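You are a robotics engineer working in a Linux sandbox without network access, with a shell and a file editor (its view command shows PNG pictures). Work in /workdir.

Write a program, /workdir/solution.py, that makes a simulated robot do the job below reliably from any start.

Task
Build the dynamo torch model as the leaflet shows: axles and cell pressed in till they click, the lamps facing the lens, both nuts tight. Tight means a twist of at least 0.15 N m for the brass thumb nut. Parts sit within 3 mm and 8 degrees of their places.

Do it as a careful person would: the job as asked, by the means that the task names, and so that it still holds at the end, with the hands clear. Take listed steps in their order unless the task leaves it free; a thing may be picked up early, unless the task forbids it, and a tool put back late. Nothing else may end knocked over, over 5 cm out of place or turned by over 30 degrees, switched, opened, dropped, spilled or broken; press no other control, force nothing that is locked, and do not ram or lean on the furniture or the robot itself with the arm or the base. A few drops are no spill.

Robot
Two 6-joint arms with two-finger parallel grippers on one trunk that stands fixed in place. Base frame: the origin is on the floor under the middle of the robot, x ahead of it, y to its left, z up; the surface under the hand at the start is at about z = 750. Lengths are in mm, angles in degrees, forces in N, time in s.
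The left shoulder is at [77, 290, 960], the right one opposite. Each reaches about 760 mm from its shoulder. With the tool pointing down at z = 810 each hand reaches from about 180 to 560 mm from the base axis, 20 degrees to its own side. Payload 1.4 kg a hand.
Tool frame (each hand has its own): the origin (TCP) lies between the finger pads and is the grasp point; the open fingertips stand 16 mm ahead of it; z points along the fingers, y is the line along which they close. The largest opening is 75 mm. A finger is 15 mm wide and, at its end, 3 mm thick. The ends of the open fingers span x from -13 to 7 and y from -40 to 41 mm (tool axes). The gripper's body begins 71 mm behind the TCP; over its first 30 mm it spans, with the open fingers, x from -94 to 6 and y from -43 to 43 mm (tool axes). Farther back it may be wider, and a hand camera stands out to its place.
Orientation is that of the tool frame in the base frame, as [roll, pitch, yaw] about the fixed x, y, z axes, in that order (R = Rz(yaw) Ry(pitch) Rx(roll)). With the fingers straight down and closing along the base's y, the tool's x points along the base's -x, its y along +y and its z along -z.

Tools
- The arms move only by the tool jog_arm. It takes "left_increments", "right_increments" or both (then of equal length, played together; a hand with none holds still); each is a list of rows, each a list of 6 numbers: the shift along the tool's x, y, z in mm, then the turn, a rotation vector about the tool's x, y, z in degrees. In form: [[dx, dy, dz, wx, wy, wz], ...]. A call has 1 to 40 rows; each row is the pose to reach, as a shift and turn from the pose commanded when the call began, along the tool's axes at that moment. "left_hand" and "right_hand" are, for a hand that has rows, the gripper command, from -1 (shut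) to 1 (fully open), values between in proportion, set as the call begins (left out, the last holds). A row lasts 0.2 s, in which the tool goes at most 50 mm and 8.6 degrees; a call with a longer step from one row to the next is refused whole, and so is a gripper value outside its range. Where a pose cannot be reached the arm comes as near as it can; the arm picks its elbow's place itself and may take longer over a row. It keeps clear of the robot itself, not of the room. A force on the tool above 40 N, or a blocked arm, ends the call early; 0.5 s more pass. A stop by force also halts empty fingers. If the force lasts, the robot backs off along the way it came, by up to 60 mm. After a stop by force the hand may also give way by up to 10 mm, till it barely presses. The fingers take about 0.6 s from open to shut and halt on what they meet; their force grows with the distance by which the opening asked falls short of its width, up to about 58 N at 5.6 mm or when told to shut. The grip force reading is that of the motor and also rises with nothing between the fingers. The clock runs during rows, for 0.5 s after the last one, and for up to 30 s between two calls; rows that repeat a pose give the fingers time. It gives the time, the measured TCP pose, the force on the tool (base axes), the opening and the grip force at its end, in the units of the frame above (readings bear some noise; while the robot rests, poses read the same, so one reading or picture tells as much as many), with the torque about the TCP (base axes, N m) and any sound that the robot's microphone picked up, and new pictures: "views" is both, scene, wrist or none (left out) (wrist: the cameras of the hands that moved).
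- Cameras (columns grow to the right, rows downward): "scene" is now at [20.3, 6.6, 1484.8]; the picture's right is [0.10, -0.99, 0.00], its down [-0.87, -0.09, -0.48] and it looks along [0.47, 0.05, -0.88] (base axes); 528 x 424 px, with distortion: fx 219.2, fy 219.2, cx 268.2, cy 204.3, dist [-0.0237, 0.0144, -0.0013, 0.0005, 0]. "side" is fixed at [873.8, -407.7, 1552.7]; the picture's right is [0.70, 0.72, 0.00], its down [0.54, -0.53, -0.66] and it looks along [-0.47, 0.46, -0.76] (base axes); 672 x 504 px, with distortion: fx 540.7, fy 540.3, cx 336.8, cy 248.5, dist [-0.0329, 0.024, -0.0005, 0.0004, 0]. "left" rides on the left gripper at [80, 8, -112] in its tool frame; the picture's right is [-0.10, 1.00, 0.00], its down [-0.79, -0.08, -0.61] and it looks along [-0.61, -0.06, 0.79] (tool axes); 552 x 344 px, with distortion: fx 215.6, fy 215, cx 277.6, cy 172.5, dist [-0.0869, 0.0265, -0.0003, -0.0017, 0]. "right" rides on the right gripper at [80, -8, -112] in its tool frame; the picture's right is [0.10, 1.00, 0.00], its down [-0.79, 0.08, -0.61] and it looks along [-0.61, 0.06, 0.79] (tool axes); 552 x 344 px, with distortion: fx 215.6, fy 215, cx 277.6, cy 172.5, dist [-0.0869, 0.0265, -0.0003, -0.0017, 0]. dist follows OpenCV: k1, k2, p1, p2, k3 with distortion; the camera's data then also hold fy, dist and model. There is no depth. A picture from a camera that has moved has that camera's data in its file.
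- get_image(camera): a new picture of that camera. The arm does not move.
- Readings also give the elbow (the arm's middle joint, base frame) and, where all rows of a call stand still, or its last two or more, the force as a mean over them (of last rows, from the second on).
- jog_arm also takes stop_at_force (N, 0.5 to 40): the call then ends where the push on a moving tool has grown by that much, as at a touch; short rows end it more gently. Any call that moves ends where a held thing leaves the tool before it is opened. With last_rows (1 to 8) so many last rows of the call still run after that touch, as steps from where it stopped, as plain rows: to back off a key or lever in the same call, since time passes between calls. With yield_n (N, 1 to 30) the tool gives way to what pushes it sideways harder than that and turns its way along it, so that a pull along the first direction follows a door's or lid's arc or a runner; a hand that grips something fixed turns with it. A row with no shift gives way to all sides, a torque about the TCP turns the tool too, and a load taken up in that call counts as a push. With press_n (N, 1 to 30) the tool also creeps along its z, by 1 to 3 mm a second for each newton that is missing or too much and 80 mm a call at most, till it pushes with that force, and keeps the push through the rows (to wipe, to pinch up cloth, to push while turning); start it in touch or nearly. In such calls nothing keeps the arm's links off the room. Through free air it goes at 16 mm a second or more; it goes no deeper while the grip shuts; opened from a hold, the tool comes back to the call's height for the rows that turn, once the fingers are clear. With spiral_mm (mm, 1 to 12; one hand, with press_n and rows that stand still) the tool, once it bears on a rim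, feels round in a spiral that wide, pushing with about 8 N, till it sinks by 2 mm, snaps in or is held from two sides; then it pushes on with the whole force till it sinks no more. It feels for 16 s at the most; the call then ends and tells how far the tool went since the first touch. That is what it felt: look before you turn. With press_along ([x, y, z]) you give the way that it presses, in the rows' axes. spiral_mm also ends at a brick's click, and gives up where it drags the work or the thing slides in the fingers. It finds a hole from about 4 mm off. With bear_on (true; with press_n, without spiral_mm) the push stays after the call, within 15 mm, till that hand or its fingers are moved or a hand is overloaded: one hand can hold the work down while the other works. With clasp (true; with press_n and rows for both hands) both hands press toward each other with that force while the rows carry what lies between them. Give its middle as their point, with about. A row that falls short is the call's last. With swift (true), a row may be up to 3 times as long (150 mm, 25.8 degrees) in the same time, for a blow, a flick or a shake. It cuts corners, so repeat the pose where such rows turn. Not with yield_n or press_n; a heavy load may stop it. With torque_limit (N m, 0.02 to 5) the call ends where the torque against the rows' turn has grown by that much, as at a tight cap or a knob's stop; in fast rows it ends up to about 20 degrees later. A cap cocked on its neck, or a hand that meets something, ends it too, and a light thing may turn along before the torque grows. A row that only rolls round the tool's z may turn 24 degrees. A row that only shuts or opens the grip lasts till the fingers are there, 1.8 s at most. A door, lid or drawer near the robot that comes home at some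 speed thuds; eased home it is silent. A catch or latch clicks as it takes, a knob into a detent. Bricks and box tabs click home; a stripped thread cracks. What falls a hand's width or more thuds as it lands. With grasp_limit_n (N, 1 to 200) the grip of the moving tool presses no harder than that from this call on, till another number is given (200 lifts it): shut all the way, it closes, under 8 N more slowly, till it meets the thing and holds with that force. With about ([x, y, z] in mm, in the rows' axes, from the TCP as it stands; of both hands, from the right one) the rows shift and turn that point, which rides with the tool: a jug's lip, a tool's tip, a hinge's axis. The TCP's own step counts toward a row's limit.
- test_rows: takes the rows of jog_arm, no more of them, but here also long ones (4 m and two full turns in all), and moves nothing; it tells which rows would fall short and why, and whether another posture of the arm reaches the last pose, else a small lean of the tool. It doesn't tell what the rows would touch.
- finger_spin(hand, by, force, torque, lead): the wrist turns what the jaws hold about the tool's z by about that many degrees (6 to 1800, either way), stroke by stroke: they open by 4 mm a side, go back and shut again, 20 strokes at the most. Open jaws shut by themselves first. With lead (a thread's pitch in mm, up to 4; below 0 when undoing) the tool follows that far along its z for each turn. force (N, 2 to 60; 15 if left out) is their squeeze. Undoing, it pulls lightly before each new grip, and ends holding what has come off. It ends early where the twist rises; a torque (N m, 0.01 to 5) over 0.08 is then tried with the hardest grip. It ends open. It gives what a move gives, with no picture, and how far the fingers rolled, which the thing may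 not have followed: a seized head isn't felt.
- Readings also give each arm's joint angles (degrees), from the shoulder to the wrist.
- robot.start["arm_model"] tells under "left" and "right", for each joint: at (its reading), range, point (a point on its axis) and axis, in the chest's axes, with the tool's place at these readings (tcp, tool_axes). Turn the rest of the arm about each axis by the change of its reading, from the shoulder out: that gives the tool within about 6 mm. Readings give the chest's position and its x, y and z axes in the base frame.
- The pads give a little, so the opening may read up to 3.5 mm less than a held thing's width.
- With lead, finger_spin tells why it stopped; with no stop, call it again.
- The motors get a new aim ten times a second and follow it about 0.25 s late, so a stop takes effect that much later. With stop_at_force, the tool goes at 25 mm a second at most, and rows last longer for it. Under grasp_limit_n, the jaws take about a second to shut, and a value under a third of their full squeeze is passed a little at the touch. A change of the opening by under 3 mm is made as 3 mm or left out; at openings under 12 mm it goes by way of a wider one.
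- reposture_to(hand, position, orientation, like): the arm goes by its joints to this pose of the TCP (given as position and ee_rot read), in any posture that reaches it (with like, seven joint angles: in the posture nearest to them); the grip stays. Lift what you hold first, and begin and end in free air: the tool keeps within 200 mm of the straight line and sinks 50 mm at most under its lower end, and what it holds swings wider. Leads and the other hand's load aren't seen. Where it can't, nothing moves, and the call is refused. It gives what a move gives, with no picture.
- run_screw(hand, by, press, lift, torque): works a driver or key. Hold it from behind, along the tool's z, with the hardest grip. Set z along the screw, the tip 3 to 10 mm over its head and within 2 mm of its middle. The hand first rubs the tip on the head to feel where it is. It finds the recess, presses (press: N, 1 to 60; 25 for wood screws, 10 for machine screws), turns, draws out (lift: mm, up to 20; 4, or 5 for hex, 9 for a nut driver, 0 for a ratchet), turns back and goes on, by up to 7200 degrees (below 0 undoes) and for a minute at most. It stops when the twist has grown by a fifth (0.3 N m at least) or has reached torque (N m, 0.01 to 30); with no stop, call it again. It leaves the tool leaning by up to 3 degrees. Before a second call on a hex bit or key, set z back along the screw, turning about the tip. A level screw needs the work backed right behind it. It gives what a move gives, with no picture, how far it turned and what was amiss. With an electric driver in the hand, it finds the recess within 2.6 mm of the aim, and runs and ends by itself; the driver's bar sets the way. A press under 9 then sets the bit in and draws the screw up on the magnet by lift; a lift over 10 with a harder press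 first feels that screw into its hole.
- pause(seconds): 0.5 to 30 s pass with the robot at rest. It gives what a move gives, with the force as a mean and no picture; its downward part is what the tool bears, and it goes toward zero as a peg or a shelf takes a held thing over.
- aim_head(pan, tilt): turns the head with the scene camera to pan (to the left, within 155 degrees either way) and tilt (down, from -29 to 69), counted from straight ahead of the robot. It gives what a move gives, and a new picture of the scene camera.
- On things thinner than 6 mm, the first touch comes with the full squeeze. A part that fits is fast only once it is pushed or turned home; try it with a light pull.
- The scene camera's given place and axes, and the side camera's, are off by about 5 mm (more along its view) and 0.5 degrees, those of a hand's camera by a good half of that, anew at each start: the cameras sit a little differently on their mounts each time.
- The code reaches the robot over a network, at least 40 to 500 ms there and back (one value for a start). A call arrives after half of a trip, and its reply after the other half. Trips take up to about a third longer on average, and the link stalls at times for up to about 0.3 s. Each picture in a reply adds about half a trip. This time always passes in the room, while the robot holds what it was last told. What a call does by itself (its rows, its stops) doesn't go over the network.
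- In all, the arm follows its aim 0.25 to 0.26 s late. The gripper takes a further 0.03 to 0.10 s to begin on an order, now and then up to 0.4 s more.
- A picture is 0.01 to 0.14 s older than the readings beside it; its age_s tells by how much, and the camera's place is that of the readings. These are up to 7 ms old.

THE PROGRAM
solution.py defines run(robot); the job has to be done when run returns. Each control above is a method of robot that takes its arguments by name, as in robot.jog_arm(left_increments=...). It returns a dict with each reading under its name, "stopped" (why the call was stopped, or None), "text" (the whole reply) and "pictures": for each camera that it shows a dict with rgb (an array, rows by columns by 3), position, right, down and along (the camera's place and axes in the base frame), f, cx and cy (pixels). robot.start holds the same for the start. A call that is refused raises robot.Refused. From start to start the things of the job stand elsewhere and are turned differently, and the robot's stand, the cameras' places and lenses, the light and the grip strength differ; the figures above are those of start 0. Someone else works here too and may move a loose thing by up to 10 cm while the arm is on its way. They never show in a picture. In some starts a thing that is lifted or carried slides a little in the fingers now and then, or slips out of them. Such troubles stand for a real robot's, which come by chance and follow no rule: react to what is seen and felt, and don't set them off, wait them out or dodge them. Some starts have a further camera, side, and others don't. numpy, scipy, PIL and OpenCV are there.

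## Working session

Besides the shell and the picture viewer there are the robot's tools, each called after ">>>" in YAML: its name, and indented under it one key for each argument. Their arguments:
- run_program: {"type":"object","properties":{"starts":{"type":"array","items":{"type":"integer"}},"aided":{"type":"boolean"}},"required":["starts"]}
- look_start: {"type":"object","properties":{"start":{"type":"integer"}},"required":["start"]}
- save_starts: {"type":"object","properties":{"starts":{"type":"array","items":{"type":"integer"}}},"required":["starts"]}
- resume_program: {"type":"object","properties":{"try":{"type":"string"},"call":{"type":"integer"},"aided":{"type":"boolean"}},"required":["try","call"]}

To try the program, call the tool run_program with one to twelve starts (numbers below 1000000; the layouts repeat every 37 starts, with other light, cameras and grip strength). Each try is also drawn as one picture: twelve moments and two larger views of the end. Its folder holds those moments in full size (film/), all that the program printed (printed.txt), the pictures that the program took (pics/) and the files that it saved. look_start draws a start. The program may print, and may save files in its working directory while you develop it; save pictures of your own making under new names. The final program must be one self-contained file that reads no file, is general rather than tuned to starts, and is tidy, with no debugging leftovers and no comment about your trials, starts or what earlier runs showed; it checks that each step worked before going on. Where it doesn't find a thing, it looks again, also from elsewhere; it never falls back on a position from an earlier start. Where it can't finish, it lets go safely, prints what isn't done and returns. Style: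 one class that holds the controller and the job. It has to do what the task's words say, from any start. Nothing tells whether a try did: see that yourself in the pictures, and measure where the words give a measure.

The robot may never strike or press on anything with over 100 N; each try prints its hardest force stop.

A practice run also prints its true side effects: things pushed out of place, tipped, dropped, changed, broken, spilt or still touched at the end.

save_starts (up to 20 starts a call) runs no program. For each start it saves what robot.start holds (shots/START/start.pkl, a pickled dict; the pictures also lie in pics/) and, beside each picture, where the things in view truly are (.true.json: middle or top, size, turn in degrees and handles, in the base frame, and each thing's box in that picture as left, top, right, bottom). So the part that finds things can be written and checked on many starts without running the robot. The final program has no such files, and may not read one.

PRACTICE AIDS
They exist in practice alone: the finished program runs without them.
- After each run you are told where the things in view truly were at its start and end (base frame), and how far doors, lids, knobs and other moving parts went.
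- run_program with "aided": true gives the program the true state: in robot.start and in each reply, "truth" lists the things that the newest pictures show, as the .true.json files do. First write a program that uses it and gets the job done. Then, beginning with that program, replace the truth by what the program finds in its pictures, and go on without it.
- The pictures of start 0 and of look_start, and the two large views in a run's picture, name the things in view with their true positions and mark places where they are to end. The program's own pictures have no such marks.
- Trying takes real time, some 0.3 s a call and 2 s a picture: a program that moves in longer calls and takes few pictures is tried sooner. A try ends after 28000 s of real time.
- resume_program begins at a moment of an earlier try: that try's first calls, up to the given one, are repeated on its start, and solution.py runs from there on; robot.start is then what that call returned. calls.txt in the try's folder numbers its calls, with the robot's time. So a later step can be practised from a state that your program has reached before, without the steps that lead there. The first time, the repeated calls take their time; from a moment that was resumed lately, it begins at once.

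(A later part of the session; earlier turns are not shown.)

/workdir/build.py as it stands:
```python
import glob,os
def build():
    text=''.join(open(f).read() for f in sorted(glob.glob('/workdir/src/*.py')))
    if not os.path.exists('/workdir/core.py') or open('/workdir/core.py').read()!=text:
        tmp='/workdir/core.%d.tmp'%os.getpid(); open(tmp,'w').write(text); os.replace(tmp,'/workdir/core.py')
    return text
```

```bash
cd /workdir && cat src/i_stock.py src/k_main.py src/z_note.py; cat devjob.py
```

```text
    # ------------------------------------------------------------ finding the parts

    def ground(self, below=0.0):
        """The height of what loose parts can lie on; one that falls may come to rest on fitted parts, up to a height."""
        fitted = [item for part in self.parts if part.step is not None for item in placed(part.kind.shape, part.pose)
                  if corners_of(*item)[:, 2].max() < below]
        return height_map(placed(BOARD[:1], self.board) + placed(CASE[:2], self.case) + fitted)

    def around(self, part, reach=90):
        return near(self.solids(part), carry(part.pose, part.kind.middle), part.kind.radius + reach)

    def missing(self, kind=None):
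        return [part for part in self.parts if part.pose is None and (kind is None or part.kind is kind)]

    def nearer_hand(self, point):
        """The hand that reaches a point more easily; the other one gets out of its way."""
        hand = min(HANDS, key=lambda h: length(self.arms[h].chain.points[0] - point))
        self.make_way(hand)
        return hand

    def make_way(self, hand):
        """Parks the other arm."""
        for other in HANDS:
            if other != hand and length(gap(self.park_pose(other), self.tool(other))[:3]) > 30:
                self.travel(other, self.park_pose(other))

    def take_stock(self, views):
        """Finds the missing parts: first those that wait in holders, then the loose ones."""
        for kind, holder in HOLDERS:
            pose = self.board @ holder
            middle = carry(pose, kind.middle)
            if self.missing(kind) and not any(part.pose is not None and length(gap(part.pose, pose)[:2]) < 10
                                              for part in self.parts):
                fit = refine(nearest_views(views, middle, 4), kind, pose, near(self.solids(), middle, kind.radius + 90),
                             (2, 2, 0.3, 1, 1, 1))
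                self.note("holder", kind=kind, fit=fit, pose=pose)
                if fit.merit > DOUBTFUL:
                    self.missing(kind)[0].pose = fit.pose
        self.map_room()
        self.locate(views)
        if any(part.last is not None for part in self.missing()):
            self.locate(views, on_top=True)
        self.map_room()

    def locate(self, views, on_top=False):
        """Looks for the missing parts in the pictures, and takes a closer look at what is in doubt."""
        ground, furniture = self.ground(2000 * on_top), self.furniture()
        grid = carry(self.case, make_grid((0, 10), (155, 88), 3)) if on_top else carry(self.board, make_grid((15, 8), (219, 450), 3))
        grid[..., 2] = height_at(ground, grid)
        strange, colour = evidence(views, self.solids() + furniture + placed([TABLE], self.board), grid, on_top)
        strange *= height_at(height_map(furniture[:-1]), grid) <= TABLE_TOP
        for kind in SEARCH_ORDER:
            for part in self.missing(kind):
                taken = height_map([item for other in self.parts if other.pose is not None and other.hand is None
                                    and not (on_top and other.step) for item in placed(other.kind.shape, other.pose)])
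                fits = []
                for place in likely_places(kind, strange * (height_at(taken, grid, 9) <= TABLE_TOP), colour, grid, 6):
                    fits.append(recognise(views, kind, place, self.solids(), ground))
                    if fits[-1].merit > SURE:
                        break
                fits.sort(key=lambda fit: -fit.merit)
                self.note("found", kind=kind, fits=fits)
                for fit in fits[:3]:
                    if 0.2 < fit.merit <= SURE:
                        fit = self.inspect(kind, fit.pose)
                    if fit.merit > DOUBTFUL:
                        self.adopt(part, fit, fit.level and fit.lead > 1)
                        break

    def adopt(self, part, fit, checked):
        part.pose, part.level, part.certain, part.checked = fit.pose, fit.level, fit.lead > 0.7, checked

    def close_ups(self, hand, kind, pose, around, count, earlier=()):
        """More pictures of a part from close by and from different sides."""
        views, faces = list(earlier), pose[:3, :3] @ kind.marks[0].normal if kind.marks else None
        for _ in range(count):
            for distance in (195, 230, 270, 320):
                view = self.look_at(hand, carry(pose, kind.middle), distance, views, faces, around)
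                if view is not None:
                    views.append(view)
                    break
        return views

    def inspect(self, kind, pose, part=None):
        """The fit of a part in close pictures."""
        middle = carry(pose, kind.middle)
        ground, around = self.ground(middle[2]), near(self.solids(part), middle, kind.radius + 90)
        views = self.close_ups(self.nearer_hand(middle), kind, pose, around, 3)
        fit = measure(views, kind, pose, around, ground)
        if fit.merit < SURE:
            place = np.r_[middle[:2], height_at(ground, middle)]
            fit = max(fit, recognise(views, kind, place, around, ground), key=lambda f: f.rank)
        if fit.merit > DOUBTFUL and fit.lead < 1:
            views = self.close_ups(self.nearer_hand(middle), kind, fit.pose, around, 3, views)
            fit = measure(views, kind, fit.pose, around, ground)
        self.note("inspected", kind=kind, fit=fit, views=views, around=around)
        return fit

    def lose(self, part):
        part.pose, part.last = None, carry(part.pose, part.kind.middle)
        self.map_room()

    def update_stock(self, kind):
        """Makes sure where all parts of a kind are: looks closely, then round the last known place, then everywhere."""
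        for wide in (False, True, None):
            for part in self.parts:
                part.inspected = part.kind is kind and part.pose is not None and not part.checked
                if part.inspected:
                    fit = self.inspect(kind, part.pose, part)
                    self.adopt(part, fit, True)
                    if fit.merit < DOUBTFUL:
                        self.lose(part)
            self.map_room()
            lost, views = [part.last for part in self.missing(kind) if part.last is not None], []
            if not self.missing(kind):
                return
            for hand in HANDS if wide else ():
                self.make_way(hand)
                views += self.survey(hand, self.spots(hand))
            for place in lost if wide is False else ():
                spots = np.vstack([self.spots(hand) for hand in HANDS])
                views += self.survey(self.nearer_hand(place), spots[length((spots - place)[:, :2]) < 125])
            if views:
                self.take_stock(views)
        raise Setback(f"the {kind.name} was not found")

    def move_case(self, pose):
        for part in self.parts:
            if part.step is not None:
                part.pose = pose @ inverse(self.case) @ part.pose
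        self.case = pose

    def check_case(self, view, spans=(6, 4, 3, 2, 2)):
        """Corrects the case's pose by one picture."""
        level = flat(*self.case[:2, 3], BOARD_TOP, heading(self.case[:, 0]))
        shape = CASE + [solid for part in self.parts if part.step is not None
                        for solid in rebased(part.kind.shape, inverse(self.case) @ part.pose)]
        fit = fit_shape([view], shape, level, (spans[0], spans[0], 1, 0.2, 0.2, 2), placed(BOARD, self.board), spans)
        self.note("case", fit=fit, view=view, shape=shape, change=gap(fit.pose, self.case))
        self.case_lost = fit.share < 0.35
        if self.case_lost:
            raise Setback("the case is no longer where it was")
        self.move_case(fit.pose)

    def find_case_again(self):
        """Finds the case with the head camera, and then more exactly with a hand's."""
        self.map_room()
        for hand in HANDS:
            self.travel(hand, self.park_pose(hand))
        pose = self.overview()[0]
        self.move_case(pose @ flat(0, 0, 0, 180) @ frame((0, -24.8, 0)) if pose[:3, 0] @ self.case[:3, 0] < 0 else pose)
        self.map_room()
        middle = carry(self.case, FLOOR * Z)
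        view = self.look_at(self.nearer_hand(middle), middle, 290)
        if view is None:
            raise Setback("the case is out of sight")
        self.check_case(view, (12, 8, 6, 4, 3, 2, 2))
        self.map_room()

    # ------------------------------------------------------------ the job

    def prepare(self):
        self.take_stock(self.get_bearings())

    def fit_part(self, step):
        """Does one step of the leaflet, from whatever state an earlier try has left."""
        if self.case_lost:
            self.find_case_again()
        for _ in range(4):
            if step.part is None:
                if not any(arm.part for arm in self.arms.values()):
                    self.update_stock(step.kind)
                way = self.plan(step)
                if way.part.hand is None:
                    self.pick(way)
                if way.seats:
                    self.insert(way, step)
                else:
                    self.set_down(way)
        if step.part is None:
            raise Setback(f"the {step.kind.name} did not get to its seat")
        self.check_seated(step)
        if step.kind is NUT:
            self.tighten(step)
        step.done = True

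    def draw_back(self):
        """Takes the hands clear of whatever they touch."""
        for hand, arm in self.arms.items():
            if arm.part is not None:
                arm.part.failures += 1
            if self.tool(hand)[2, 3] < 900:
                self.ease(hand)
                if arm.part is None:
                    self.set_jaws(hand, max(self.opening(hand) + 4, 16))
                self.rise(hand, 30)
        if self.case is not None:
            self.map_room()

    def persist(self, action, *arguments):
        """Tries an action again and again, in ever more varied ways; tells whether it worked."""
        for self.setbacks in range(14):
            try:
                if self.setbacks:
                    self.draw_back()
                action(*arguments)
                return True
            except (Setback, self.robot.Refused) as trouble:
                print(f"Setback: {trouble}")
                self.note("setback", trouble=trouble)
        return False

    def clear_hands(self):
        """Sets down what is still held and parks both arms."""
        for hand, arm in self.arms.items():
            if arm.part is not None:
                self.set_down(self.way_out(arm.part))
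        for hand in HANDS if self.case is not None else ():
            self.travel(hand, self.park_pose(hand))

    def way_out(self, part):
        """The best move that sets a held part down anywhere."""
        poses, start = [self.resting_place(part.kind) for _ in range(40)], self.held(part)
        ways = [link(part.kind, start, self.rate_rest(part.kind, pose)) for pose in poses if pose is not None]
        way = max(ways, key=lambda way: way.merit, default=None)
        if way is None or way.merit == -np.inf:
            raise Setback(f"no room to set the {part.kind.name} down")
        way.part = part
        return way

    def build(self):
        if self.persist(self.prepare):
            for step in self.steps:
                if not self.persist(self.fit_part, step):
                    break
        self.persist(self.clear_hands)
        undone = [step.kind.name for step in self.steps if not step.done]
        print("Not done: " + ", ".join(undone) if undone else "The torch is built.")

    def note(self, what, **facts):
        pass
exec(open('/workdir/devrun.py').read())
exec(open('/workdir/dev.py').read().split('from mont import mont')[1].split('def save')[0])
import builtins,resource
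CAP=115
NAMES={'lever':'toothed lever','coil':'copper coil','white pinion':'short white pinion','flywheel':'model flywheel','sleeve':'spacer sleeve','switch':'red switch block','reflector':'model reflector','lens':'model lens','cover':'clear cover','axle':'steel axle'}
def print(*a,**k):
    if 'file' in k: builtins.print(*a,**k)
    elif not str(a[0]).startswith('Setback'): builtins.print(*a)
class Counting:
    def __init__(s,robot,n=0): s.r=robot; s.n=n; s.start=robot.start; s.Refused=robot.Refused; s.truth={}; s.until=time.time()+60*CAP
    def __getattr__(s,k):
        def call(**a):
            if time.time()>s.until: raise KeyboardInterrupt('wall cap')
            try: out=getattr(s.r,k)(**a)
            except s.Refused as e: LOG('   #%d REFUSED'%s.n,k,str(e)[:200]); raise
            s.n+=1
            with open('calls.pkl','ab') as f: pickle.dump((s.n,k,a,{x:y for x,y in out.items() if x not in('pictures','arm_model')}),f)
            for t in out.get('truth',[]): s.truth[t['name']]=(s.n,t)
            if out.get('stopped') or 'heard' in out['text'] or 'reach' in out['text']:
                LOG('   #%d %s t%.0f'%(s.n,k,out['t']),{x:y for x,y in a.items() if 'incr' not in x and x!='press_along'},'|',' / '.join(l for l in out['text'].split('\n') if not l.startswith(('left_','right_','chest','head','t:')) and 'joints allow' not in l)[:260])
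            return out
        return call
class B(TorchBuilder):
    last_landing=None
    def shot(s,name,view,items,p,r=70):
        try: rr=max(8,int(r*215/length(view.pose[:3,3]-p))); im=draw(view,items,120/rr,around_pt(view,p,rr))
        except Exception: return
        cv2.putText(im,'%d %s'%(s.robot.n,name),(2,12),0,.45,(0,0,255)); os.makedirs('dbg',exist_ok=True); cv2.imwrite('dbg/%04d_%s.jpg'%(s.robot.n,name.replace(' ','_')),im)
    def save(s,**x): os.makedirs('st',exist_ok=True); dump(s,'st/s%04d.pkl'%s.robot.n,**x)
    def take_stock(s,views):
        s.save(views=[slim(Record(**{**vars(v),'solids':[]})) for v in views]); os.rename('st/s%04d.pkl'%s.robot.n,'st/v%04d.pkl'%s.robot.n)
        super().take_stock(views); LOG('#%d STOCK missing'%s.robot.n,[p.kind.name for p in s.missing()])
    def fit_part(s,step):
        s.save(); LOG(time.strftime('%H:%M'),'#%d t%.0f cpu%.0f STEP %d %s try %d'%(s.robot.n,s.reply['t'],time.process_time(),[x is step for x in s.steps].index(True),step.kind.name,s.setbacks))
        super().fit_part(step)
    def insert(s,way,step): s.save(); super().insert(way,step)
    def plan(s,step): s.t0=time.process_time(); return super().plan(step)
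    def true_of(s,kind,p):
        T=[t for t in s.reply.get('truth',[]) if NAMES.get(kind.name,kind.name) in t['name']]
        return [(t['centre'],t.get('tilt',0)) for t in T if length(np.array(t['centre'])-p)<60]
    def note(s,what,**f):
        f=Record(**f); n='#%d'%s.robot.n
        if what=='found': (not f.fits or f.fits[0].merit<SURE) and LOG('found',f.kind.name,[round(float(x.merit),2) for x in f.fits],f.fits and desc(f.kind,f.fits[0]))
        elif what=='holder': f.fit.merit<.7 and LOG('holder',f.kind.name,'%.2f'%f.fit.merit)
        elif what=='inspected':
            LOG('  ',n,'inspected',f.kind.name,desc(f.kind,f.fit))
            for k,v in enumerate(f.views[:3]): s.shot('insp%d '%k+f.kind.name,v,[(f.kind.shape,f.fit.pose,f.around)],carry(f.fit.pose,f.kind.middle),f.kind.radius+12)
        elif what=='plan':
            w=f.way; g=grips_of(w.part.kind); G=g.poses[w.index]
            LOG(n,'PLAN',w.part.kind.name,w.hand,'SEAT' if w.seats else 'RELAY%d (direct %.1f)'%(len(f.rests),f.direct),'merit %.1f w%.0f'%(w.merit,g.widths[w.index]),'pitch %.0f -> %.0f'%(angle_between((w.start@G)[:3,2],-Z),angle_between((w.end@G)[:3,2],-Z)),'tcp',G[:3,3].round(),'from',w.start[:3,3].round(),'to',w.end[:3,3].round(),'cpu %.1f'%(time.process_time()-s.t0))
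        elif what=='hung': f.hung.merit>f.fit.merit-.25 and LOG('    hung %.2f seated %.2f'%(f.hung.merit,f.fit.merit))
        elif what=='engaged': LOG('    ENGAGED',f.count)
        elif what=='lean':
            top=carry(f.fit.pose,54*Z); T=[t for t in s.reply.get('truth',[]) if 'axle' in t['name'] and length(np.array(t['centre'][:2])-top[:2])<25]
            LOG('  ',n,'lean %.2f'%f.fit.share,(top-carry(s.case@f.axle.step.seat,54*Z))[:2],'tilt %.1f'%angle_between(f.fit.pose[:3,2],Z),[t.get('tilt',0) for t in T])
            for k,v in enumerate(f.views): s.shot('lean%d'%k,v,[(AXLE.shape,f.fit.pose,f.around)],top-15*Z,25)
        elif what=='slid' or what=='clicked': LOG('   ',what,f.offset.round(1),s.reply[f.hand+'_wrist_force'],'load %.1f'%s.load(f.hand))
        elif what=='straight': LOG('    straight',f.miss.round(1))
        elif what=='landed': s.last_landing=(s.reply[f.hand+'_wrist_force'][2],round(float(s.load(f.hand)),1),s.robot.n)
        elif what=='peck': LOG('    peck aim',f.aim[[0,1,5]].round(1),'at',f.offset[[0,1,2,5]].round(1),s.last_landing)
        elif what=='sight' or what=='verify':
            m=carry(f.fit.pose,f.part.kind.middle)
            LOG('  ',n,what,'m%.2f'%f.fit.merit,gap(f.fit.pose,f.part.pose).round(1),s.true_of(f.part.kind,m)); s.shot(what+' '+f.part.kind.name,f.view,[(f.part.kind.shape,f.fit.pose,f.around)],m,f.part.kind.radius+15)
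        elif what=='closed': LOG('  ',n,'closed',s.opening(f.way.hand),s.reply[f.way.hand+'_grasp_force'])
        elif what=='grip': LOG('  ',n,'grip %.2f n%.0f'%(f.fit.share,f.fit.count),gap(inverse(f.pinch)@f.fit.pose,np.eye(4)).round(1),'slid %.2f'%f.slid.share,gap(inverse(f.pinch)@f.slid.pose,np.eye(4)).round(1) if f.slid.share>f.fit.share+.08 else ''); s.shot('grip',f.view,[(f.shape,f.fit.pose,s.solids())],f.fit.pose[:3,3],55)
        elif what=='case':
            if f.fit.share<.6 or length(f.change)>2:
                LOG('  ',n,'case %.2f'%f.fit.share,f.change.round(1)); s.shot('case',f.view,[(f.shape,f.fit.pose,[])],carry(f.fit.pose,FLOOR*Z),170)
        elif what=='pressed': LOG('  ',n,'pressed',f.miss.round(1),s.last_landing)
        elif what=='twists': LOG('  ',n,'twists',np.round(f.twists[2:],2))
        elif what=='setback': LOG(n,'SETBACK',f.trouble)
        elif what=='settle': f.count>=6 and LOG('    settle',f.count,f.miss.round(1))
def guarded(b,action):
    try: action()
    except (Exception,KeyboardInterrupt): LOG(traceback.format_exc()); builtins.print(traceback.format_exc()[-200:])
    LOG('END #%d t%.0f cpu%.0f rss%.0f'%(b.robot.n,b.reply['t'],time.process_time(),resource.getrusage(0).ru_maxrss/1000))
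def whole(robot):
    b=B(Counting(robot)); guarded(b,b.build)
def resume(robot,path):
    return load(B,'/workdir/runs/'+path,Counting(robot,int(path[-8:-4])))
def go_on(b,last=99):
    def rest():
        for k,step in enumerate(b.steps):
            if k<=last and not step.done and not b.persist(b.fit_part,step): break
        b.save(); b.persist(b.clear_hands); builtins.print('undone',[k for k,s in enumerate(b.steps) if not s.done])
    guarded(b,rest)

NEEDS={3:[1],4:[0],5:[2],6:[3],7:[4],8:[6],16:[14,15],17:[16],18:[16]}
def tolerant(b,tries=6,skip=()):
    def attempt(action,*a):
        for b.setbacks in range(tries):
            try:
                if b.setbacks: b.draw_back()
                action(*a); return True
            except (Setback,b.robot.Refused) as e: LOG('#%d SETBACK'%b.robot.n,e)
            except Exception: LOG('#%d SETBACK BUG'%b.robot.n,traceback.format_exc()); return False
    def job():
        if b.case is not None or attempt(b.prepare):
            for k,step in enumerate(b.steps):
                if k in skip or step.done or not all(b.steps[j].done for j in NEEDS.get(k,())): continue
                if not attempt(b.fit_part,step):
                    LOG('#%d GAVE UP'%b.robot.n,k,step.kind.name); b.save(); attempt(b.draw_back); attempt(b.clear_hands)
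        attempt(b.clear_hands); b.save()
    guarded(b,job); builtins.print('undone',[k for k,s in enumerate(b.steps) if not s.done])
START=int(os.getcwd().split('start')[-1]) if '_start' in os.getcwd() else None
def warm(robot,run='044',cls=None):
    """the state after the stock of an earlier run of this start, at time 0"""
    f=sorted(glob.glob('/workdir/runs/%s_start%d/st/s*.pkl'%(run,START)))[0]
    b=load(cls or B,f,Counting(robot)); b.setbacks=0
    for hand,arm in b.arms.items(): arm.lead=arm.idle=np.zeros(6)
    for hand,arm in b.arms.items(): b.follow(hand,np.linspace(b.angles(hand),backward(arm.chain,b.park_pose(hand)),40))
    return b

def calls(run):
    out=[]
    with open('/workdir/runs/%s/calls.pkl'%run,'rb') as f:
        try:
            while True: out.append(pickle.load(f))
        except EOFError: return out
```

```bash
cd /workdir && sed -n 1,250p src/j_job.py
```

```text
    # ------------------------------------------------------------ planning moves

    def rate(self, kind, pose, lift, seating=False):
        """For each hand and each grip on a part in a pose: its merit, and the variant of the pose that it takes."""
        variants, daring = variants_of(kind, pose), 0.6 * min(self.setbacks, 4 if seating else 8)
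        merits = np.array([rate_grips(arm, self.maps, kind, variants, lift, seating, daring) for arm in self.arms.values()])
        for size in ((2, len(variants), 1), (2, 1, merits.shape[2])):
            merits += self.dice.normal(size=size) * min(self.setbacks, 4) / 8
        return Record(pose=pose, merits=merits.max(1), variants=variants, choices=merits.argmax(1))

    def held(self, part):
        """The rating of a part that is in a hand: only that grip will do."""
        start = self.rate(part.kind, part.pose, 50)
        start.merits[:] = -np.inf
        start.merits[HANDS.index(part.hand), part.way.index] = 2
        return start

    def rate_rest(self, kind, pose):
        """The rating of a resting place; a round part may roll away from one where it lies on its side."""
        rest = self.rate(kind, pose, 40)
        rest.merits -= 0.8 * (kind.round and abs(pose[2, 2]) < 0.9)
        return rest

    def resting_place(self, kind):
        """A random pose in which a part could be set down on a free patch of the board, if there is room for it."""
        axes = turn(Z * self.dice.uniform(0, 360)) @ self.dice.choice(kind.rests)
        offsets = (kind.points - kind.middle) @ axes.T
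        spots = make_grid((7, 0), (150, 360), 10).reshape(-1, 3) - offsets[:, 2].min() * Z
        spots = carry(self.board, spots[(np.abs(spots[:, :2] - (7, 0)) + 0.6 * kind.radius < (160, 368)).all(1)])
        handy = np.min([np.abs(length((spots - arm.chain.points[0])[:, :2]) - 330) for arm in self.arms.values()], 0) < 130
        free = (height_at(self.maps, spots[:, None] + offsets, 8 if kind.radius > 40 else 16) < BOARD_TOP + 1).all(1)
        return frame(self.dice.choice(spots[handy & free]) - axes @ kind.middle, axes) if (handy & free).any() else None

    def stations(self, part, start, seat, direct):
        """The resting places on the least risky way from a start to the seat; none where the direct move is best."""
        kind, poses, rests, best = part.kind, part.stations, [], []
        for batch in range(12):
            if risk(direct) < 2.7 or np.isinf(start.merits).all():
                break
            poses = poses + [self.resting_place(kind) for _ in range(20)]
            rests, poses = rests + [self.rate_rest(kind, pose) for pose in poses if pose is not None], []
            total, best = safest_way(kind, start, rests, seat, direct)
            if total < 4.5 + 1.5 * batch:
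                break
        return best

    def plan(self, step):
        """The next move that brings a part to a step's seat, or to where it can be taken in a better way."""
        kind, options = step.kind, []
        parts = [part for part in self.parts if part.kind is kind and part.step is None]
        for part in [part for part in parts if part.hand] or parts:
            self.map_room(part)
            start = self.held(part) if part.hand else self.rate(kind, part.pose, 50)
            seat = self.rate(kind, self.case @ step.seat, step.travel + 15, seating=True)
            if np.isinf(start.merits).all() and self.setbacks > 1 and kind.round and kind.radius < 20:
                start = self.rate(kind, frame(carry(part.pose, kind.middle) - kind.middle), 50)
                part.level = part.certain = False
            steady = part.level and (part.pose[2, 2] if kind is NUT else np.abs(part.pose[2, :3]).max()) > 0.95
            doubt = 3 * (not steady) + 3 * part.failures + 9 * (not part.certain)
            options.append((link(kind, start, seat).merit - doubt, part, start, seat))
        for direct, part, start, seat in sorted(options, key=lambda option: -option[0]):
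            self.map_room(part)
            rests = self.stations(part, start, seat, direct)
            way = link(kind, start, (rests + [seat])[0])
            way.part, way.seats, part.stations = part, not rests, [rest.pose for rest in rests[1:]]
            self.note("plan", way=way, direct=direct, rests=rests)
            if way.merit > -np.inf:
                return way
        for part in parts:
            part.checked = bool(part.hand)
        raise Setback(f"no way to move the {kind.name}")

    # ------------------------------------------------------------ taking and leaving parts

    def sight(self, part, view):
        """How far a part has to be moved to fit one picture, which tells little of a lens's place along its edge."""
        kind, around = part.kind, self.around(part)
        offsets = make_grid((0, 0), (6, 6), 1).reshape(-1, 3)
        scores = scan([view], kind.shape, part.pose, offsets, around, 1.5) - 0.015 * length(offsets)
        pose = shifted(part.pose, offsets[scores.argmax()])
        fit = refine([view], kind, pose, around, (3, 3, 0.01, 0.01, 0.01, 0.3 if kind.radius < 50 else 2), (3, 2, 2, 2))
        self.note("sight", part=part, fit=fit, view=view, around=around)
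        edge = np.cross(part.pose[:3, 0], Z) * (kind is LENS)
        fit.pose = shifted(fit.pose, 0.6 * gap(part.pose, fit.pose)[:3] @ edge * edge)
        inspected, part.inspected = part.inspected, False
        close = length(gap(fit.pose, part.pose)[:2]) < 3.5
        if (fit.merit < 0.15 and self.setbacks % 3 != 2) if inspected else (fit.merit < 0.4 or not close):
            raise Setback(f"the {kind.name} is no longer where it was")
        return fit.pose @ inverse(part.pose) if close and fit.merit > 0.3 else np.eye(4)

    def pick(self, way):
        """Takes a part and lifts it; by the robot's stand, which overhangs the table, the hand moves at a slant."""
        hand, part, grips = way.hand, way.part, grips_of(way.part.kind)
        part.width, part.checked, grip = grips.widths[way.index], False, grips.poses[way.index]
        self.map_room()
        self.make_way(hand)
        self.set_jaws(hand, part.width + JAW_ROOM)
        tips, points = carry(way.start @ grip, hand_points(part.width)[0]), carry(part.pose, part.kind.points)
        height = points[:, 2].max() - tips[:, 2].min() + 18
        up = Z + 0.7 * X * (height_at(self.maps, np.vstack([tips, points]), 6).max() > STAND.high[2] - 8)
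        across = (way.start @ grip)[:3, 1]
        back = (up - up @ across * across) / (1 - across[2] ** 2)
        self.travel(hand, shifted(way.start @ grip, height * back))
        part.pose = self.sight(part, self.look(hand)) @ way.start
        tool = part.pose @ grip
        self.glide(hand, shifted(tool, (height - 12) * back))
        self.settle(hand, shifted(tool, (height - 12) * back), 1.2, 5)
        self.glide(hand, tool, stop_at_force=25)
        self.settle(hand, tool)
        slip = gap(inverse(self.tool(hand)) @ part.pose, inverse(grip)) * (1, 0, 1, 0, 1, 0)
        self.set_jaws(hand, 0)
        self.note("closed", way=way)
        if not -4 < self.opening(hand) - part.width < 2:
            self.set_jaws(hand, part.width + JAW_ROOM)
            self.rise(hand, 25, back)
            raise Setback(f"the {part.kind.name} was not caught")
        self.arms[hand].part, part.hand, part.way, part.grip = part, hand, way, nudge(inverse(grip), slip)
        part.checked, part.failures = True, 0
        self.map_room()
        self.rise(hand, 25, up)

    def check_grip(self, hand, view):
        """Measures how the part sits in the fingers; tells whether it has slid so far that this is in doubt."""
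        part, tool = self.arms[hand].part, self.tool(hand)
        pinch, axes = tool @ frame((0, 0, 10)), np.kron(np.eye(2), tool[:3, :3])
        shape, view.solids = rebased(part.kind.shape, inverse(pinch) @ tool @ part.grip), []

        def fit_within(play, spans, drop=0):
            spread = axes @ np.diag(np.square(play)) @ axes.T
            spread[5, 5] += 2 * (part.kind is LAMP_BOARD or part.kind is LENS)
            return fit_shape([view], shape, shifted(pinch, -drop * Z), spread, self.solids(), spans, pinch)

        fit = fit_within((1.5, 0.5, 0.3, 0.3, 0.5 if part.level else 4, 0.5), (5, 3, 2, 2))
        slid = max((fit_within((3, 0.5, 3, 0.3, 5, 0.5), (8, 5, 3, 2, 2), drop) for drop in (0, 6)), key=lambda f: f.share)
        self.note("grip", fit=fit, slid=slid, view=view, shape=shape, pinch=pinch)
        if slid.share > fit.share + 0.2:
            fit = slid
        part.grip = inverse(tool) @ fit.pose @ inverse(pinch) @ tool @ part.grip
        view.solids = placed(part.kind.shape, tool @ part.grip)
        return fit is slid and length(gap(fit.pose, pinch)) > 7

    def release(self, hand, pose):
        """Lets go of the held part, which rests in a pose, and draws the hand up."""
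        arm, part = self.arms[hand], self.arms[hand].part
        self.ease(hand)
        part.pose, part.hand, part.failures, arm.part = pose, None, 0, None
        self.set_jaws(hand, part.width + RELEASE_ROOM)
        self.map_room()
        self.rise(hand, 45)

    def set_down(self, way):
        """Stands the held part on the board."""
        hand, part = way.hand, way.part
        self.make_way(hand)
        self.travel(hand, shifted(way.end @ inverse(part.grip), 20 * Z))
        self.check_grip(hand, self.look(hand))
        if self.sink(hand, way.end, 12)[2] > 10 + 5 * part.failures:
            raise Setback(f"the {part.kind.name} could not be set down")
        part.checked = False
        self.release(hand, way.end)

    # ------------------------------------------------------------ feeling a part into its seat

    def offset(self, hand, seat):
        """How far the held part is from a seat."""
        return gap(self.tool(hand) @ self.arms[hand].part.grip, seat)

    def levers(self, hand):
        """The torque on each joint for a newton that pushes the held part up."""
        arm = self.arms[hand]
        tool, points, axes = forward(arm.chain, self.angles(hand))
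        return np.cross(axes, (tool @ arm.part.grip)[:3, 3] - points)[:, 2] / 1000

    def load(self, hand):
        """The force with which the strained arm presses the held part down."""
        arm, levers = self.arms[hand], self.levers(hand)
        return levers @ (arm.idle - arm.lead) / (levers @ (levers / STIFFNESS))

    def steer(self, hand, step, push=0.0):
        """Nudges the held part, and presses it down harder by a force."""
        tool, grip = self.tool(hand), self.arms[hand].part.grip
        change = self.change_for(hand, gap(nudge(tool @ grip, step) @ inverse(grip), tool))
        self.turn_motors(hand, change - push * self.levers(hand) / STIFFNESS, rows=2)

    def sink(self, hand, goal, depth=3, force=3.0):
        """Lowers the held part to a depth under a pose, or till it lands with a force; returns how far off it is."""
        after, stuck = self.offset(hand, goal), False
        for _ in range(40):
            if after[2] <= -depth or stuck and self.load(hand) > force + (after[2] > 2.5):
                self.note("landed", hand=hand)
                return after
            before, free = after, self.load(hand) < 1.5
            way = np.clip(before[2] - 7, 2, 6 if free else 2.5)
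            if stuck and (before[2] < 2.5 or not free):
                self.steer(hand, 0 * UP_WAY, 0.6 * force)
            else:
                self.steer(hand, -way * UP_WAY - 0.7 * free * before * SIDE_WAYS)
            after = self.offset(hand, goal)
            stuck = before[2] - after[2] < 0.7
            if before[2] - after[2] > 0.6 * way and after[2] > 1:
                self.arms[hand].idle = self.arms[hand].lead
        raise Setback(f"the {hand} arm cannot reach far enough down")

    def slide(self, hand, seat, rocks):
        """Pushes the held part down its guide till it stops; returns how far off its seat it is.

        The hand gives way to a firm guide, and keeps one that rocks upright.
        """
        arm, after, stuck = self.arms[hand], self.offset(hand, seat), False
        for _ in range(40):
            if after[2] <= -7 or stuck and self.load(hand) > 3 + 2 * (after[2] > 2):
                break
            before, angles, load = after, self.angles(hand), self.load(hand)
            unloaded = angles + arm.lead - arm.idle + load * self.levers(hand) / STIFFNESS
            lag = gap(*forward(arm.chain, np.array([unloaded, angles]))[0])
            aside = 0.7 * (load < 2) * before[:2] if rocks else 0.4 * lag[:2]
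            way = np.clip(before[2] / 2, 2.5, (4 if rocks else 6) if load < 2 else 2.5) * (not stuck)
            self.steer(hand, -way * UP_WAY - np.r_[aside, 0, 0.4 * before[3:]], 2 * stuck)
            after = self.offset(hand, seat)
            stuck = before[2] - after[2] < 0.7
        self.note("slid", offset=after, hand=hand)
        return after

    def wiggle(self, hand, twist):
        """Lifts the held part off an edge and lets it down again slowly, swinging it from side to side."""
        self.ease(hand, 6)
        tool, grip = self.tool(hand), self.arms[hand].part.grip
        swings = [swing * np.r_[way, 0, 0, 0, twist] for way in arc(4.5, 0, 400, 9) for swing in (1, 1, -1, -1)]
        steps = np.array(swings + [np.zeros(6)]) - np.outer(np.linspace(0, 8, 37), UP_WAY)
        self.send(hand, self.motors_for(hand, [nudge(tool @ grip, step) @ inverse(grip) for step in steps]))

    def correct_grip(self, hand, height):
        """The held part has landed higher than it should: the camera took it for nearer than it is."""
        arm, tool = self.arms[hand], self.tool(hand)
        sight = unit((tool @ arm.part.grip)[:3, 3] - (tool @ arm.mount)[:3, 3])
        shift = -height * (sight * sight[2] + 0.1 * Z) / (sight[2] ** 2 + 0.1)
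        arm.part.grip = inverse(tool) @ shifted(tool @ arm.part.grip, shift)

    def misses(self, hand, step):
        """A cloud of the errors that the held part's place may have; they are greatest along the camera's sight."""
        arm, tool = self.arms[hand], self.tool(hand)
        sight = unit((tool @ arm.part.grip)[:3, 3] - (tool @ arm.mount)[:3, 3])
        guesses = GUESSES * (1, 1, 0, 0, 0, step.span > 0) * (0.9 + arm.part.failures / 3)
        for way in (sight[:2], 0.8 * (step.kind is LENS) * self.case[:2, 1]):
            guesses[:, :2] += np.outer(guesses[:, :2] @ way, way)
        return guesses

    def feel_in(self, hand, seat, lean, step, search, tries):
        """Feels the held part into its seat: where it lands on the rim, it is lifted and tried at the likeliest place.
```

```bash
cd /workdir && sed -n 251,490p src/j_job.py
```

```text
        search tells how likely each error of its place still is, and how the arm drifts aside on its way down.
        Returns whether the part is home.
        """
        rim, scale = shifted(seat, lean + step.travel * Z), np.array([1, 1, 0, 0, 0, np.radians(step.span)])
        guesses, landings = self.misses(hand, step), 0
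        catches = np.exp(-length(guesses[:, None] - guesses) ** 4)
        for count in range(tries):
            aim = guesses[np.argmax(catches @ search.chance)] / np.maximum(scale, 1e-6)
            miss = self.sink(hand, nudge(rim, aim - search.drift), force=2.2 if step.rocks else 3.5) + aim - search.drift
            self.note("peck", offset=miss, aim=aim)
            if miss[2] < (0.6 * count - 1 if step.click else -2.5):
                self.note("engaged", offset=miss, count=count)
                if self.push_home(hand, seat, step):
                    return True
            if miss[2] < 9 and (miss[2] > 0 if step.click else self.offset(hand, rim)[2] > -6):
                landings += 1
                self.correct_grip(hand, miss[2] / landings)
            search.chance *= 1 - (0.6 if step.rocks else 0.8) * np.exp(-length(guesses - miss * scale) ** 4)
            search.drift[:2] = np.clip(search.drift + (miss - aim) / 2, -4, 4)[:2]
            self.ease(hand, max(11 - self.offset(hand, rim)[2], 5))
            if miss[2] > 9:
                break
        return False

    def click_in(self, hand, seat):
        """Pushes the held part down, ever harder, till it clicks."""
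        seat = shifted(seat, self.offset(hand, seat)[:3] * (1, 1, 0))
        for _ in range(12):
            offset = self.offset(hand, seat)
            if self.clicked or offset[2] < -7 or max(self.load(hand), self.reply[hand + "_wrist_force"][2]) > 29:
                break
            self.steer(hand, -0.3 * offset * SIDE_WAYS, 3.5)
        self.note("clicked", offset=self.offset(hand, seat), hand=hand)
        if not self.clicked:
            self.turn_motors(hand, np.zeros(6), rows=3)
            self.ease(hand)
        return self.clicked

    def push_home(self, hand, seat, step):
        """Brings an engaged part to the end of its travel, past ledges and stop pins; tells whether it may be let go.

        A wheel that binds far down on its axle slides on by its own weight once the fingers open.
        """
        if step.click:
            return self.click_in(hand, seat)
        height, spins = self.slide(hand, seat, step.rocks)[2], step.rocks and step.kind.round
        for count in range(2 if spins else 5):
            if 3 < height < step.travel - 5:
                if step.rocks:
                    self.straighten(hand, seat)
                if not spins and (count or not step.rocks):
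                    self.wiggle(hand, 4 * step.rocks)
                height = self.slide(hand, seat, step.rocks)[2]
        return -6.5 < height <= (step.travel - 9 if spins else 1.6 if step.kind is NUT else 3)

    def straighten(self, hand, seat):
        """Brings an axle that rocks in its socket upright, by itself or by the held part on it."""
        self.ease(hand)
        for _ in range(4):
            offset = self.offset(hand, seat) * SIDE_WAYS
            if length(offset) > 1.2:
                self.steer(hand, -0.8 * offset)

    def look_with_case(self, views, view):
        """Adds a picture to earlier ones, which move along as it corrects the case's pose."""
        before = self.case
        self.check_case(view)
        for earlier in views:
            move_view(earlier, self.case @ inverse(before))
        views.append(view)

    def check_lean(self, hand, axle):
        """Measures how an axle leans, as it can rock in its socket; returns the shift of its top."""
        views = []
        for _ in range(2):
            view = self.look_at(hand, carry(axle.pose, 54 * Z), 185, views, around=self.around(axle))
            if view is not None:
                self.look_with_case(views, view)
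        upright, around = self.case @ axle.step.seat, self.around(axle)
        offsets = make_grid((0, 0), (10, 10), 1).reshape(-1, 3)
        scores = scan(views, AXLE_END, upright, offsets, around, 1.3)
        moves = length(offsets - carry(axle.pose, 54 * Z) + carry(upright, 54 * Z))
        guesses = [nudge(upright, np.r_[0, 0, 0, np.degrees(np.cross(Z, offsets[np.argmax(scores - doubt * moves)]) / 54)])
                   for doubt in (0.005, 0.04)]
        fit = max((fit_shape(views, AXLE.shape, guess, (0.3, 0.3, 0.01, 2, 2, 0.01), around, (2, 2, 2))
                   for guess in guesses + [axle.pose]),
                  key=lambda f: f.share - 0.02 * length(carry(f.pose, 54 * Z) - carry(axle.pose, 54 * Z)))
        self.note("lean", fit=fit, views=views, around=around, axle=axle)
        axle.pose = fit.pose
        return (carry(axle.pose, 54 * Z) - carry(upright, 54 * Z)) * (1, 1, 0)

    def insert(self, way, step):
        """Brings the held part over its seat, feels it in and lets go of it."""
        hand, part, place = way.hand, way.part, inverse(self.case) @ way.end
        search = Record(chance=np.ones(len(GUESSES)), drift=np.zeros(6))
        axles = [other.part for other in self.steps[:3] if step.rocks and length(gap(other.seat, step.seat)[:2]) < 1]
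        self.make_way(hand)
        for tries in (2, 2, 2, 2) if step.rocks else (4, 4):
            lean = sum(self.check_lean(hand, axle) for axle in axles) + 0 * Z
            self.travel(hand, shifted(self.case @ place @ inverse(part.grip), (step.travel + 12) * Z))
            view = self.look(hand)
            if self.check_grip(hand, view):
                part.failures += 1
                raise Setback(f"the {part.kind.name} has slid in the fingers")
            self.check_case(view)
            seat, self.clicked = self.case @ place, False
            if joint_room(self.arms[hand].chain, self.arms[hand].errors, seat @ inverse(part.grip)) < 0.5:
                raise Setback(f"the seat is out of reach as the {part.kind.name} is held")
            if self.feel_in(hand, seat, lean, step, search, tries):
                break
        else:
            raise Setback(f"the {part.kind.name} did not go in")
        self.note("pressed", miss=self.offset(hand, seat))
        if step.rocks or step.kind is AXLE:
            self.straighten(hand, shifted(seat, 0.7 * (not step.rocks) * self.offset(hand, seat)[:3]))
            self.note("straight", miss=self.offset(hand, seat))
        for axle in axles:
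            axle.pose = self.case @ axle.step.seat
        part.step, step.part = step, part
        self.release(hand, self.case @ step.seat)

    def seated_fit(self, step, views):
        """The fit of a part at its seat; an oblong one may hang with one end on the rim."""
        kind, seat, around = step.kind, step.part.pose, self.around(step.part)
        fit = refine(views, kind, seat, around, (0.5, 0.5, 6, 1, 1, 2) if kind is not AXLE else (0.5, 0.5, 4, 3, 3, 2))
        along = np.eye(3)[np.abs(kind.points[:, :2]).max(0).argmax()]
        for side in (-1, 1) if step.span else ():
            tilt = np.degrees(side * step.travel / (2 * step.span)) * np.cross(along, Z)
            hung = refine(views, kind, seat @ frame(step.travel / 2 * Z + 5 * side * along, turn(tilt)), around,
                          (2, 2, 0.5, 1, 1, 1), (6, 4, 3, 2, 2))
            self.note("hung", fit=fit, hung=hung)
            fit = hung if hung.merit > max(fit.merit + 0.1 * (len(views) - 3), 0.55) else fit
        return fit

    def check_seated(self, step):
        """Looks whether a part that was let go sits in its place; one that is not seen there is loose again."""
        part, kind, hand, views = step.part, step.kind, step.part.way.hand, []
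        self.make_way(hand)
        if length(gap(self.tool(hand), part.pose)[:2]) < kind.radius + 40:
            self.look_with_case(views, self.look(hand))
        for count in (1 + (step.span > 0), 4):
            for view in self.close_ups(hand, kind, part.pose, self.around(part), count - len(views), views)[len(views):]:
                self.look_with_case(views, view)
            fit = self.seated_fit(step, views)
            self.note("verify", part=part, fit=fit, view=(views or [None])[-1], around=self.around(part))
            if fit.merit > 0.55 and abs(gap(fit.pose, part.pose)[2]) < 2.5:
                return
        seat, part.step, step.part = part.pose, None, None
        if fit.merit > 0.55 and gap(fit.pose, seat)[2] > 3:
            part.pose = fit.pose
            raise Setback(f"the {kind.name} is not down in its seat")
        self.lose(part)
        self.locate(views)
        if (fit.merit < 0.4 and len(views) > 2 if part.pose is None else abs(part.pose[2, 2]) < 0.95
                or length((carry(part.pose, kind.middle) - carry(seat, kind.middle))[:2]) > 5):
            raise Setback(f"the {kind.name} has left its seat")
        part.pose, part.step, part.checked, step.part = seat, step, True, part
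        self.map_room()

    # ------------------------------------------------------------ tightening the nuts

    def plan_strokes(self, axis):
        """The hand and its poses, from the start of a stroke to its end, for turning a nut as far as can be at a time."""
        plans = []
        for hand, arm in self.arms.items():
            for pitch in (0, 8, -8, 16, -16, 24, -24, 32):
                grip = frame(11 * Z, turn(Y * pitch) @ DOWN) @ frame((0, 0, 3 - FINGERTIP))
                poses = axis @ frames(np.zeros(3), spin(Z, np.arange(0, -720, -5.0))) @ grip
                free = np.minimum(*(joint_room(arm.chain, arm.errors, shifted(poses[:72], z * Z)) for z in (0, 30))) > 4
                free &= clearance(self.maps, arm.chain, poses[:72], hand_points(40), TIGHT) > 0
                first, count = longest_run(free)
                plans.append((min(count, 26) + count / 20 - abs(pitch) / 2 - 99 * (count < 8), hand, poses[first:first + count]))
        merit, hand, poses = max(plans, key=lambda plan: plan[0])
        if merit < -50:
            raise Setback("the nut is out of reach")
        return hand, poses

    def swing(self, hand, poses, **options):
        arm = self.arms[hand]
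        self.follow(hand, motor_angles(arm.chain, arm.errors, poses), **options)

    def twist(self, hand, axis):
        """The torque with which the hand turns clockwise about an upright axis."""
        lever = (self.tool(hand)[:3, 3] - axis[:3, 3]) / 1000
        return self.reply[hand + "_ft_torque"][2] + np.cross(lever, self.reply[hand + "_wrist_force"])[2]

    def wind_up(self, hand, axis):
        """Turns a nut that has come down on the cover on in small steps; returns the greatest twist that it held."""
        twists = [0.0, 0.0]
        while len(twists) < 22 and min(twists[-2:]) < AIMED_TWIST:
            tool = self.tool(hand)
            self.turn_motors(hand, self.change_for(hand, gap(nudge(tool, -2 * ROUND_WAY, axis[:3, 3]), tool)), rows=3)
            twists.append(self.twist(hand, axis))
        self.note("twists", twists=twists)
        self.ease(hand)
        return np.minimum(twists[1:], twists[:-1]).max()

    def tighten(self, step):
        """Screws a nut down, stroke by stroke, till it holds the twist."""
        part, place = step.part, shifted(step.seat, -THREAD * Z)
        self.map_room(part)
        hand, poses = self.plan_strokes(self.case @ place)
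        poses = inverse(self.case) @ poses
        self.map_room()
        self.make_way(hand)
        self.set_jaws(hand, 38)
        self.travel(hand, shifted(self.case @ poses[0], 30 * Z))
        self.check_case(self.look(hand))
        axis, poses, turned, down, twist = self.case @ place, self.case @ poses, 0, False, 0.0
        self.glide(hand, poses[0], stop_at_force=25)
        while twist < TIGHT_TWIST and turned < 4500:
            self.settle(hand, poses[0], 1.2, 1.5, 4)
            self.set_jaws(hand, 0)
            if not 20 < self.opening(hand) < 27:
                self.set_jaws(hand, 38)
                raise Setback("the nut was not caught")
            if down:
                twist, down, turned = self.wind_up(hand, axis), False, turned + 300
            else:
                self.swing(hand, shifted(poses, -2 * Z), torque_limit=0.25)
                down, turned = bool(self.reply["stopped"]), turned + 5 * len(poses)
            self.set_jaws(hand, 38)
            if twist < TIGHT_TWIST:
                self.swing(hand, poses[length(turn_of(inverse(self.tool(hand)) @ poses)).argmin()::-1])
        part.pose = axis
        self.rise(hand, 45)
        view = self.look(hand)
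        self.check_case(view)
        fit = refine([view], NUT, part.pose, self.around(part), (0.2, 0.2, 4, 0.1, 0.1, 1))
        self.note("verify", part=part, fit=fit, view=view, around=self.around(part))
        if twist < TIGHT_TWIST or fit.merit > 0.55 and gap(fit.pose, part.pose)[2] > 2.5:
            raise Setback("the nut is not tight")
```

```bash
cd /workdir && cat devrun.py | head -40; awk 'length>120 {print FILENAME": "FNR": "length}' src/*.py; python -c "import pyflakes" ; python -c "import pycodestyle"; python --version; ls runs | tail -14; cat runs/056_start164/printed.txt | head; ls runs/056_start164; grep -l "BUG" runs/05*/log*.txt 2>/dev/null | head; cat lg.sh
```

```text
"""dev harness: runs src/*.py with logging"""
import glob,pickle,time,os,sys,traceback
import numpy as np,cv2
cv2.setNumThreads(1)
np.set_printoptions(precision=2,suppress=True,linewidth=170)
exec(open('/workdir/build.py').read()); exec(compile(build(),'/workdir/core.py','exec'))
def slim(v):
    d=dict(vars(v)); d['rgb']=np.clip(d['rgb'],0,255).astype(np.uint8); d['hidden']=None if d['hidden'] is None else np.packbits(d['hidden'],axis=1); return d
def fat(d):
    v=Record(**d); v.gain=d.get('gain',np.ones(3,np.float32)); v.hidden=None if v.hidden is None else np.unpackbits(v.hidden,axis=1)[:,:v.rgb.shape[1]]>0; return v
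KINDS={k.name:k for k in SEARCH_ORDER}
class _P(pickle.Pickler):
    def persistent_id(s,o):
        if isinstance(o,Record) and 'lookalikes' in vars(o): return o.name
class _U(pickle.Unpickler):
    def persistent_load(s,n): return KINDS[n]
def dump(b,name,**extra):
    d={k:v for k,v in vars(b).items() if k not in('robot','maps','sky','reply','log','note','send','views')}
    d['reply']={k:v for k,v in b.reply.items() if k!='pictures'}; d['fmt']=2
    d.update(extra)
    with open(name,'wb') as f: _P(f).dump(d)
def load(cls,name,robot=None):
    d=_U(open(name,'rb')).load(); b=cls.__new__(cls); vars(b).update(d); b.robot=robot
    if robot is not None: b.reply=robot.start
    if d.get('fmt')!=2:
        b.steps=[make_step(*e) for e in LEAFLET]
        base=dict(certain=True,last=None,way=None,width=0.,checked=True,level=True,failures=0)
        b.parts=[Record(**{**base,**p,'kind':KINDS[p['kind']],'step':None if p['step'] is None else b.steps[p['step']]}) for p in d['parts']]
        b.arms={h:Record(**{**a,'part':None if a['part'] is None else b.parts[a['part']]}) for h,a in d['arms'].items()}
        b.clicked,b.case_lost,b.setbacks,b.dice=False,False,0,np.random.default_rng(0)
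        for a in b.arms.values(): vars(a).setdefault('strain',np.zeros(6))
        for p in b.parts:
            if p.step is not None: p.step.part=p; p.step.done=True
    else:
        for s,e in zip(b.steps,LEAFLET):
            for k,v in vars(make_step(*e)).items():
                if k not in('part','done'): setattr(s,k,v)
    for a in b.arms.values(): vars(a).setdefault('lead',np.zeros(6)); vars(a).setdefault('idle',np.zeros(6))
    for p in b.parts: vars(p).setdefault('certain',True); vars(p).setdefault('inspected',False); vars(p).setdefault('stations',[])
    if 'views' in d: b.views=[fat(v) for v in d['views']]
src/d_models.py: 181: 123
src/g_parts.py: 108: 122
src/g_parts.py: 131: 121
src/g_parts.py: 149: 127
src/g_parts.py: 224: 123
src/g_parts.py: 229: 121
src/g_plan.py: 35: 123
src/h_robot.py: 80: 122
src/h_robot.py: 160: 123
src/h_robot.py: 167: 130
src/h_robot.py: 169: 126
src/h_robot.py: 329: 121
src/h_robot.py: 330: 123
src/h_robot.py: 334: 122
src/i_stock.py: 4: 121
src/i_stock.py: 48: 133
src/j_job.py: 6: 124
src/j_job.py: 30: 123
src/j_job.py: 134: 123
src/j_job.py: 259: 121
src/j_job.py: 333: 123
src/j_job.py: 392: 121
src/j_job.py: 413: 122
src/j_job.py: 422: 129
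Python 3.13.15
054_start147
055_start140
056_start148
056_start152
056_start154
056_start157
056_start161
056_start164
056_start165
056_start167
056_start172
056_start177
056_start179
056_start180
undone []
calls.pkl
calls.txt
dbg
film
film.png
log.txt
pics
printed.txt
solution.py
st
#!/bin/bash
# lg.sh RUN START FROM TO : log lines between call numbers
awk -v a=$3 -v b=$4 '{ if (match($0,/#[0-9]+/)) n=substr($0,RSTART+1,RLENGTH-1)+0; if (n>=a && n<=b) print }' /workdir/runs/$1_start$2/log.txt | cut -c1-${5:-230}Traceback (most recent call last):
  File "<string>", line 1, in <module>
    import pyflakes
ModuleNotFoundError: No module named 'pyflakes'
Traceback (most recent call last):
  File "<string>", line 1, in <module>
    import pycodestyle
ModuleNotFoundError: No module named 'pycodestyle'
```

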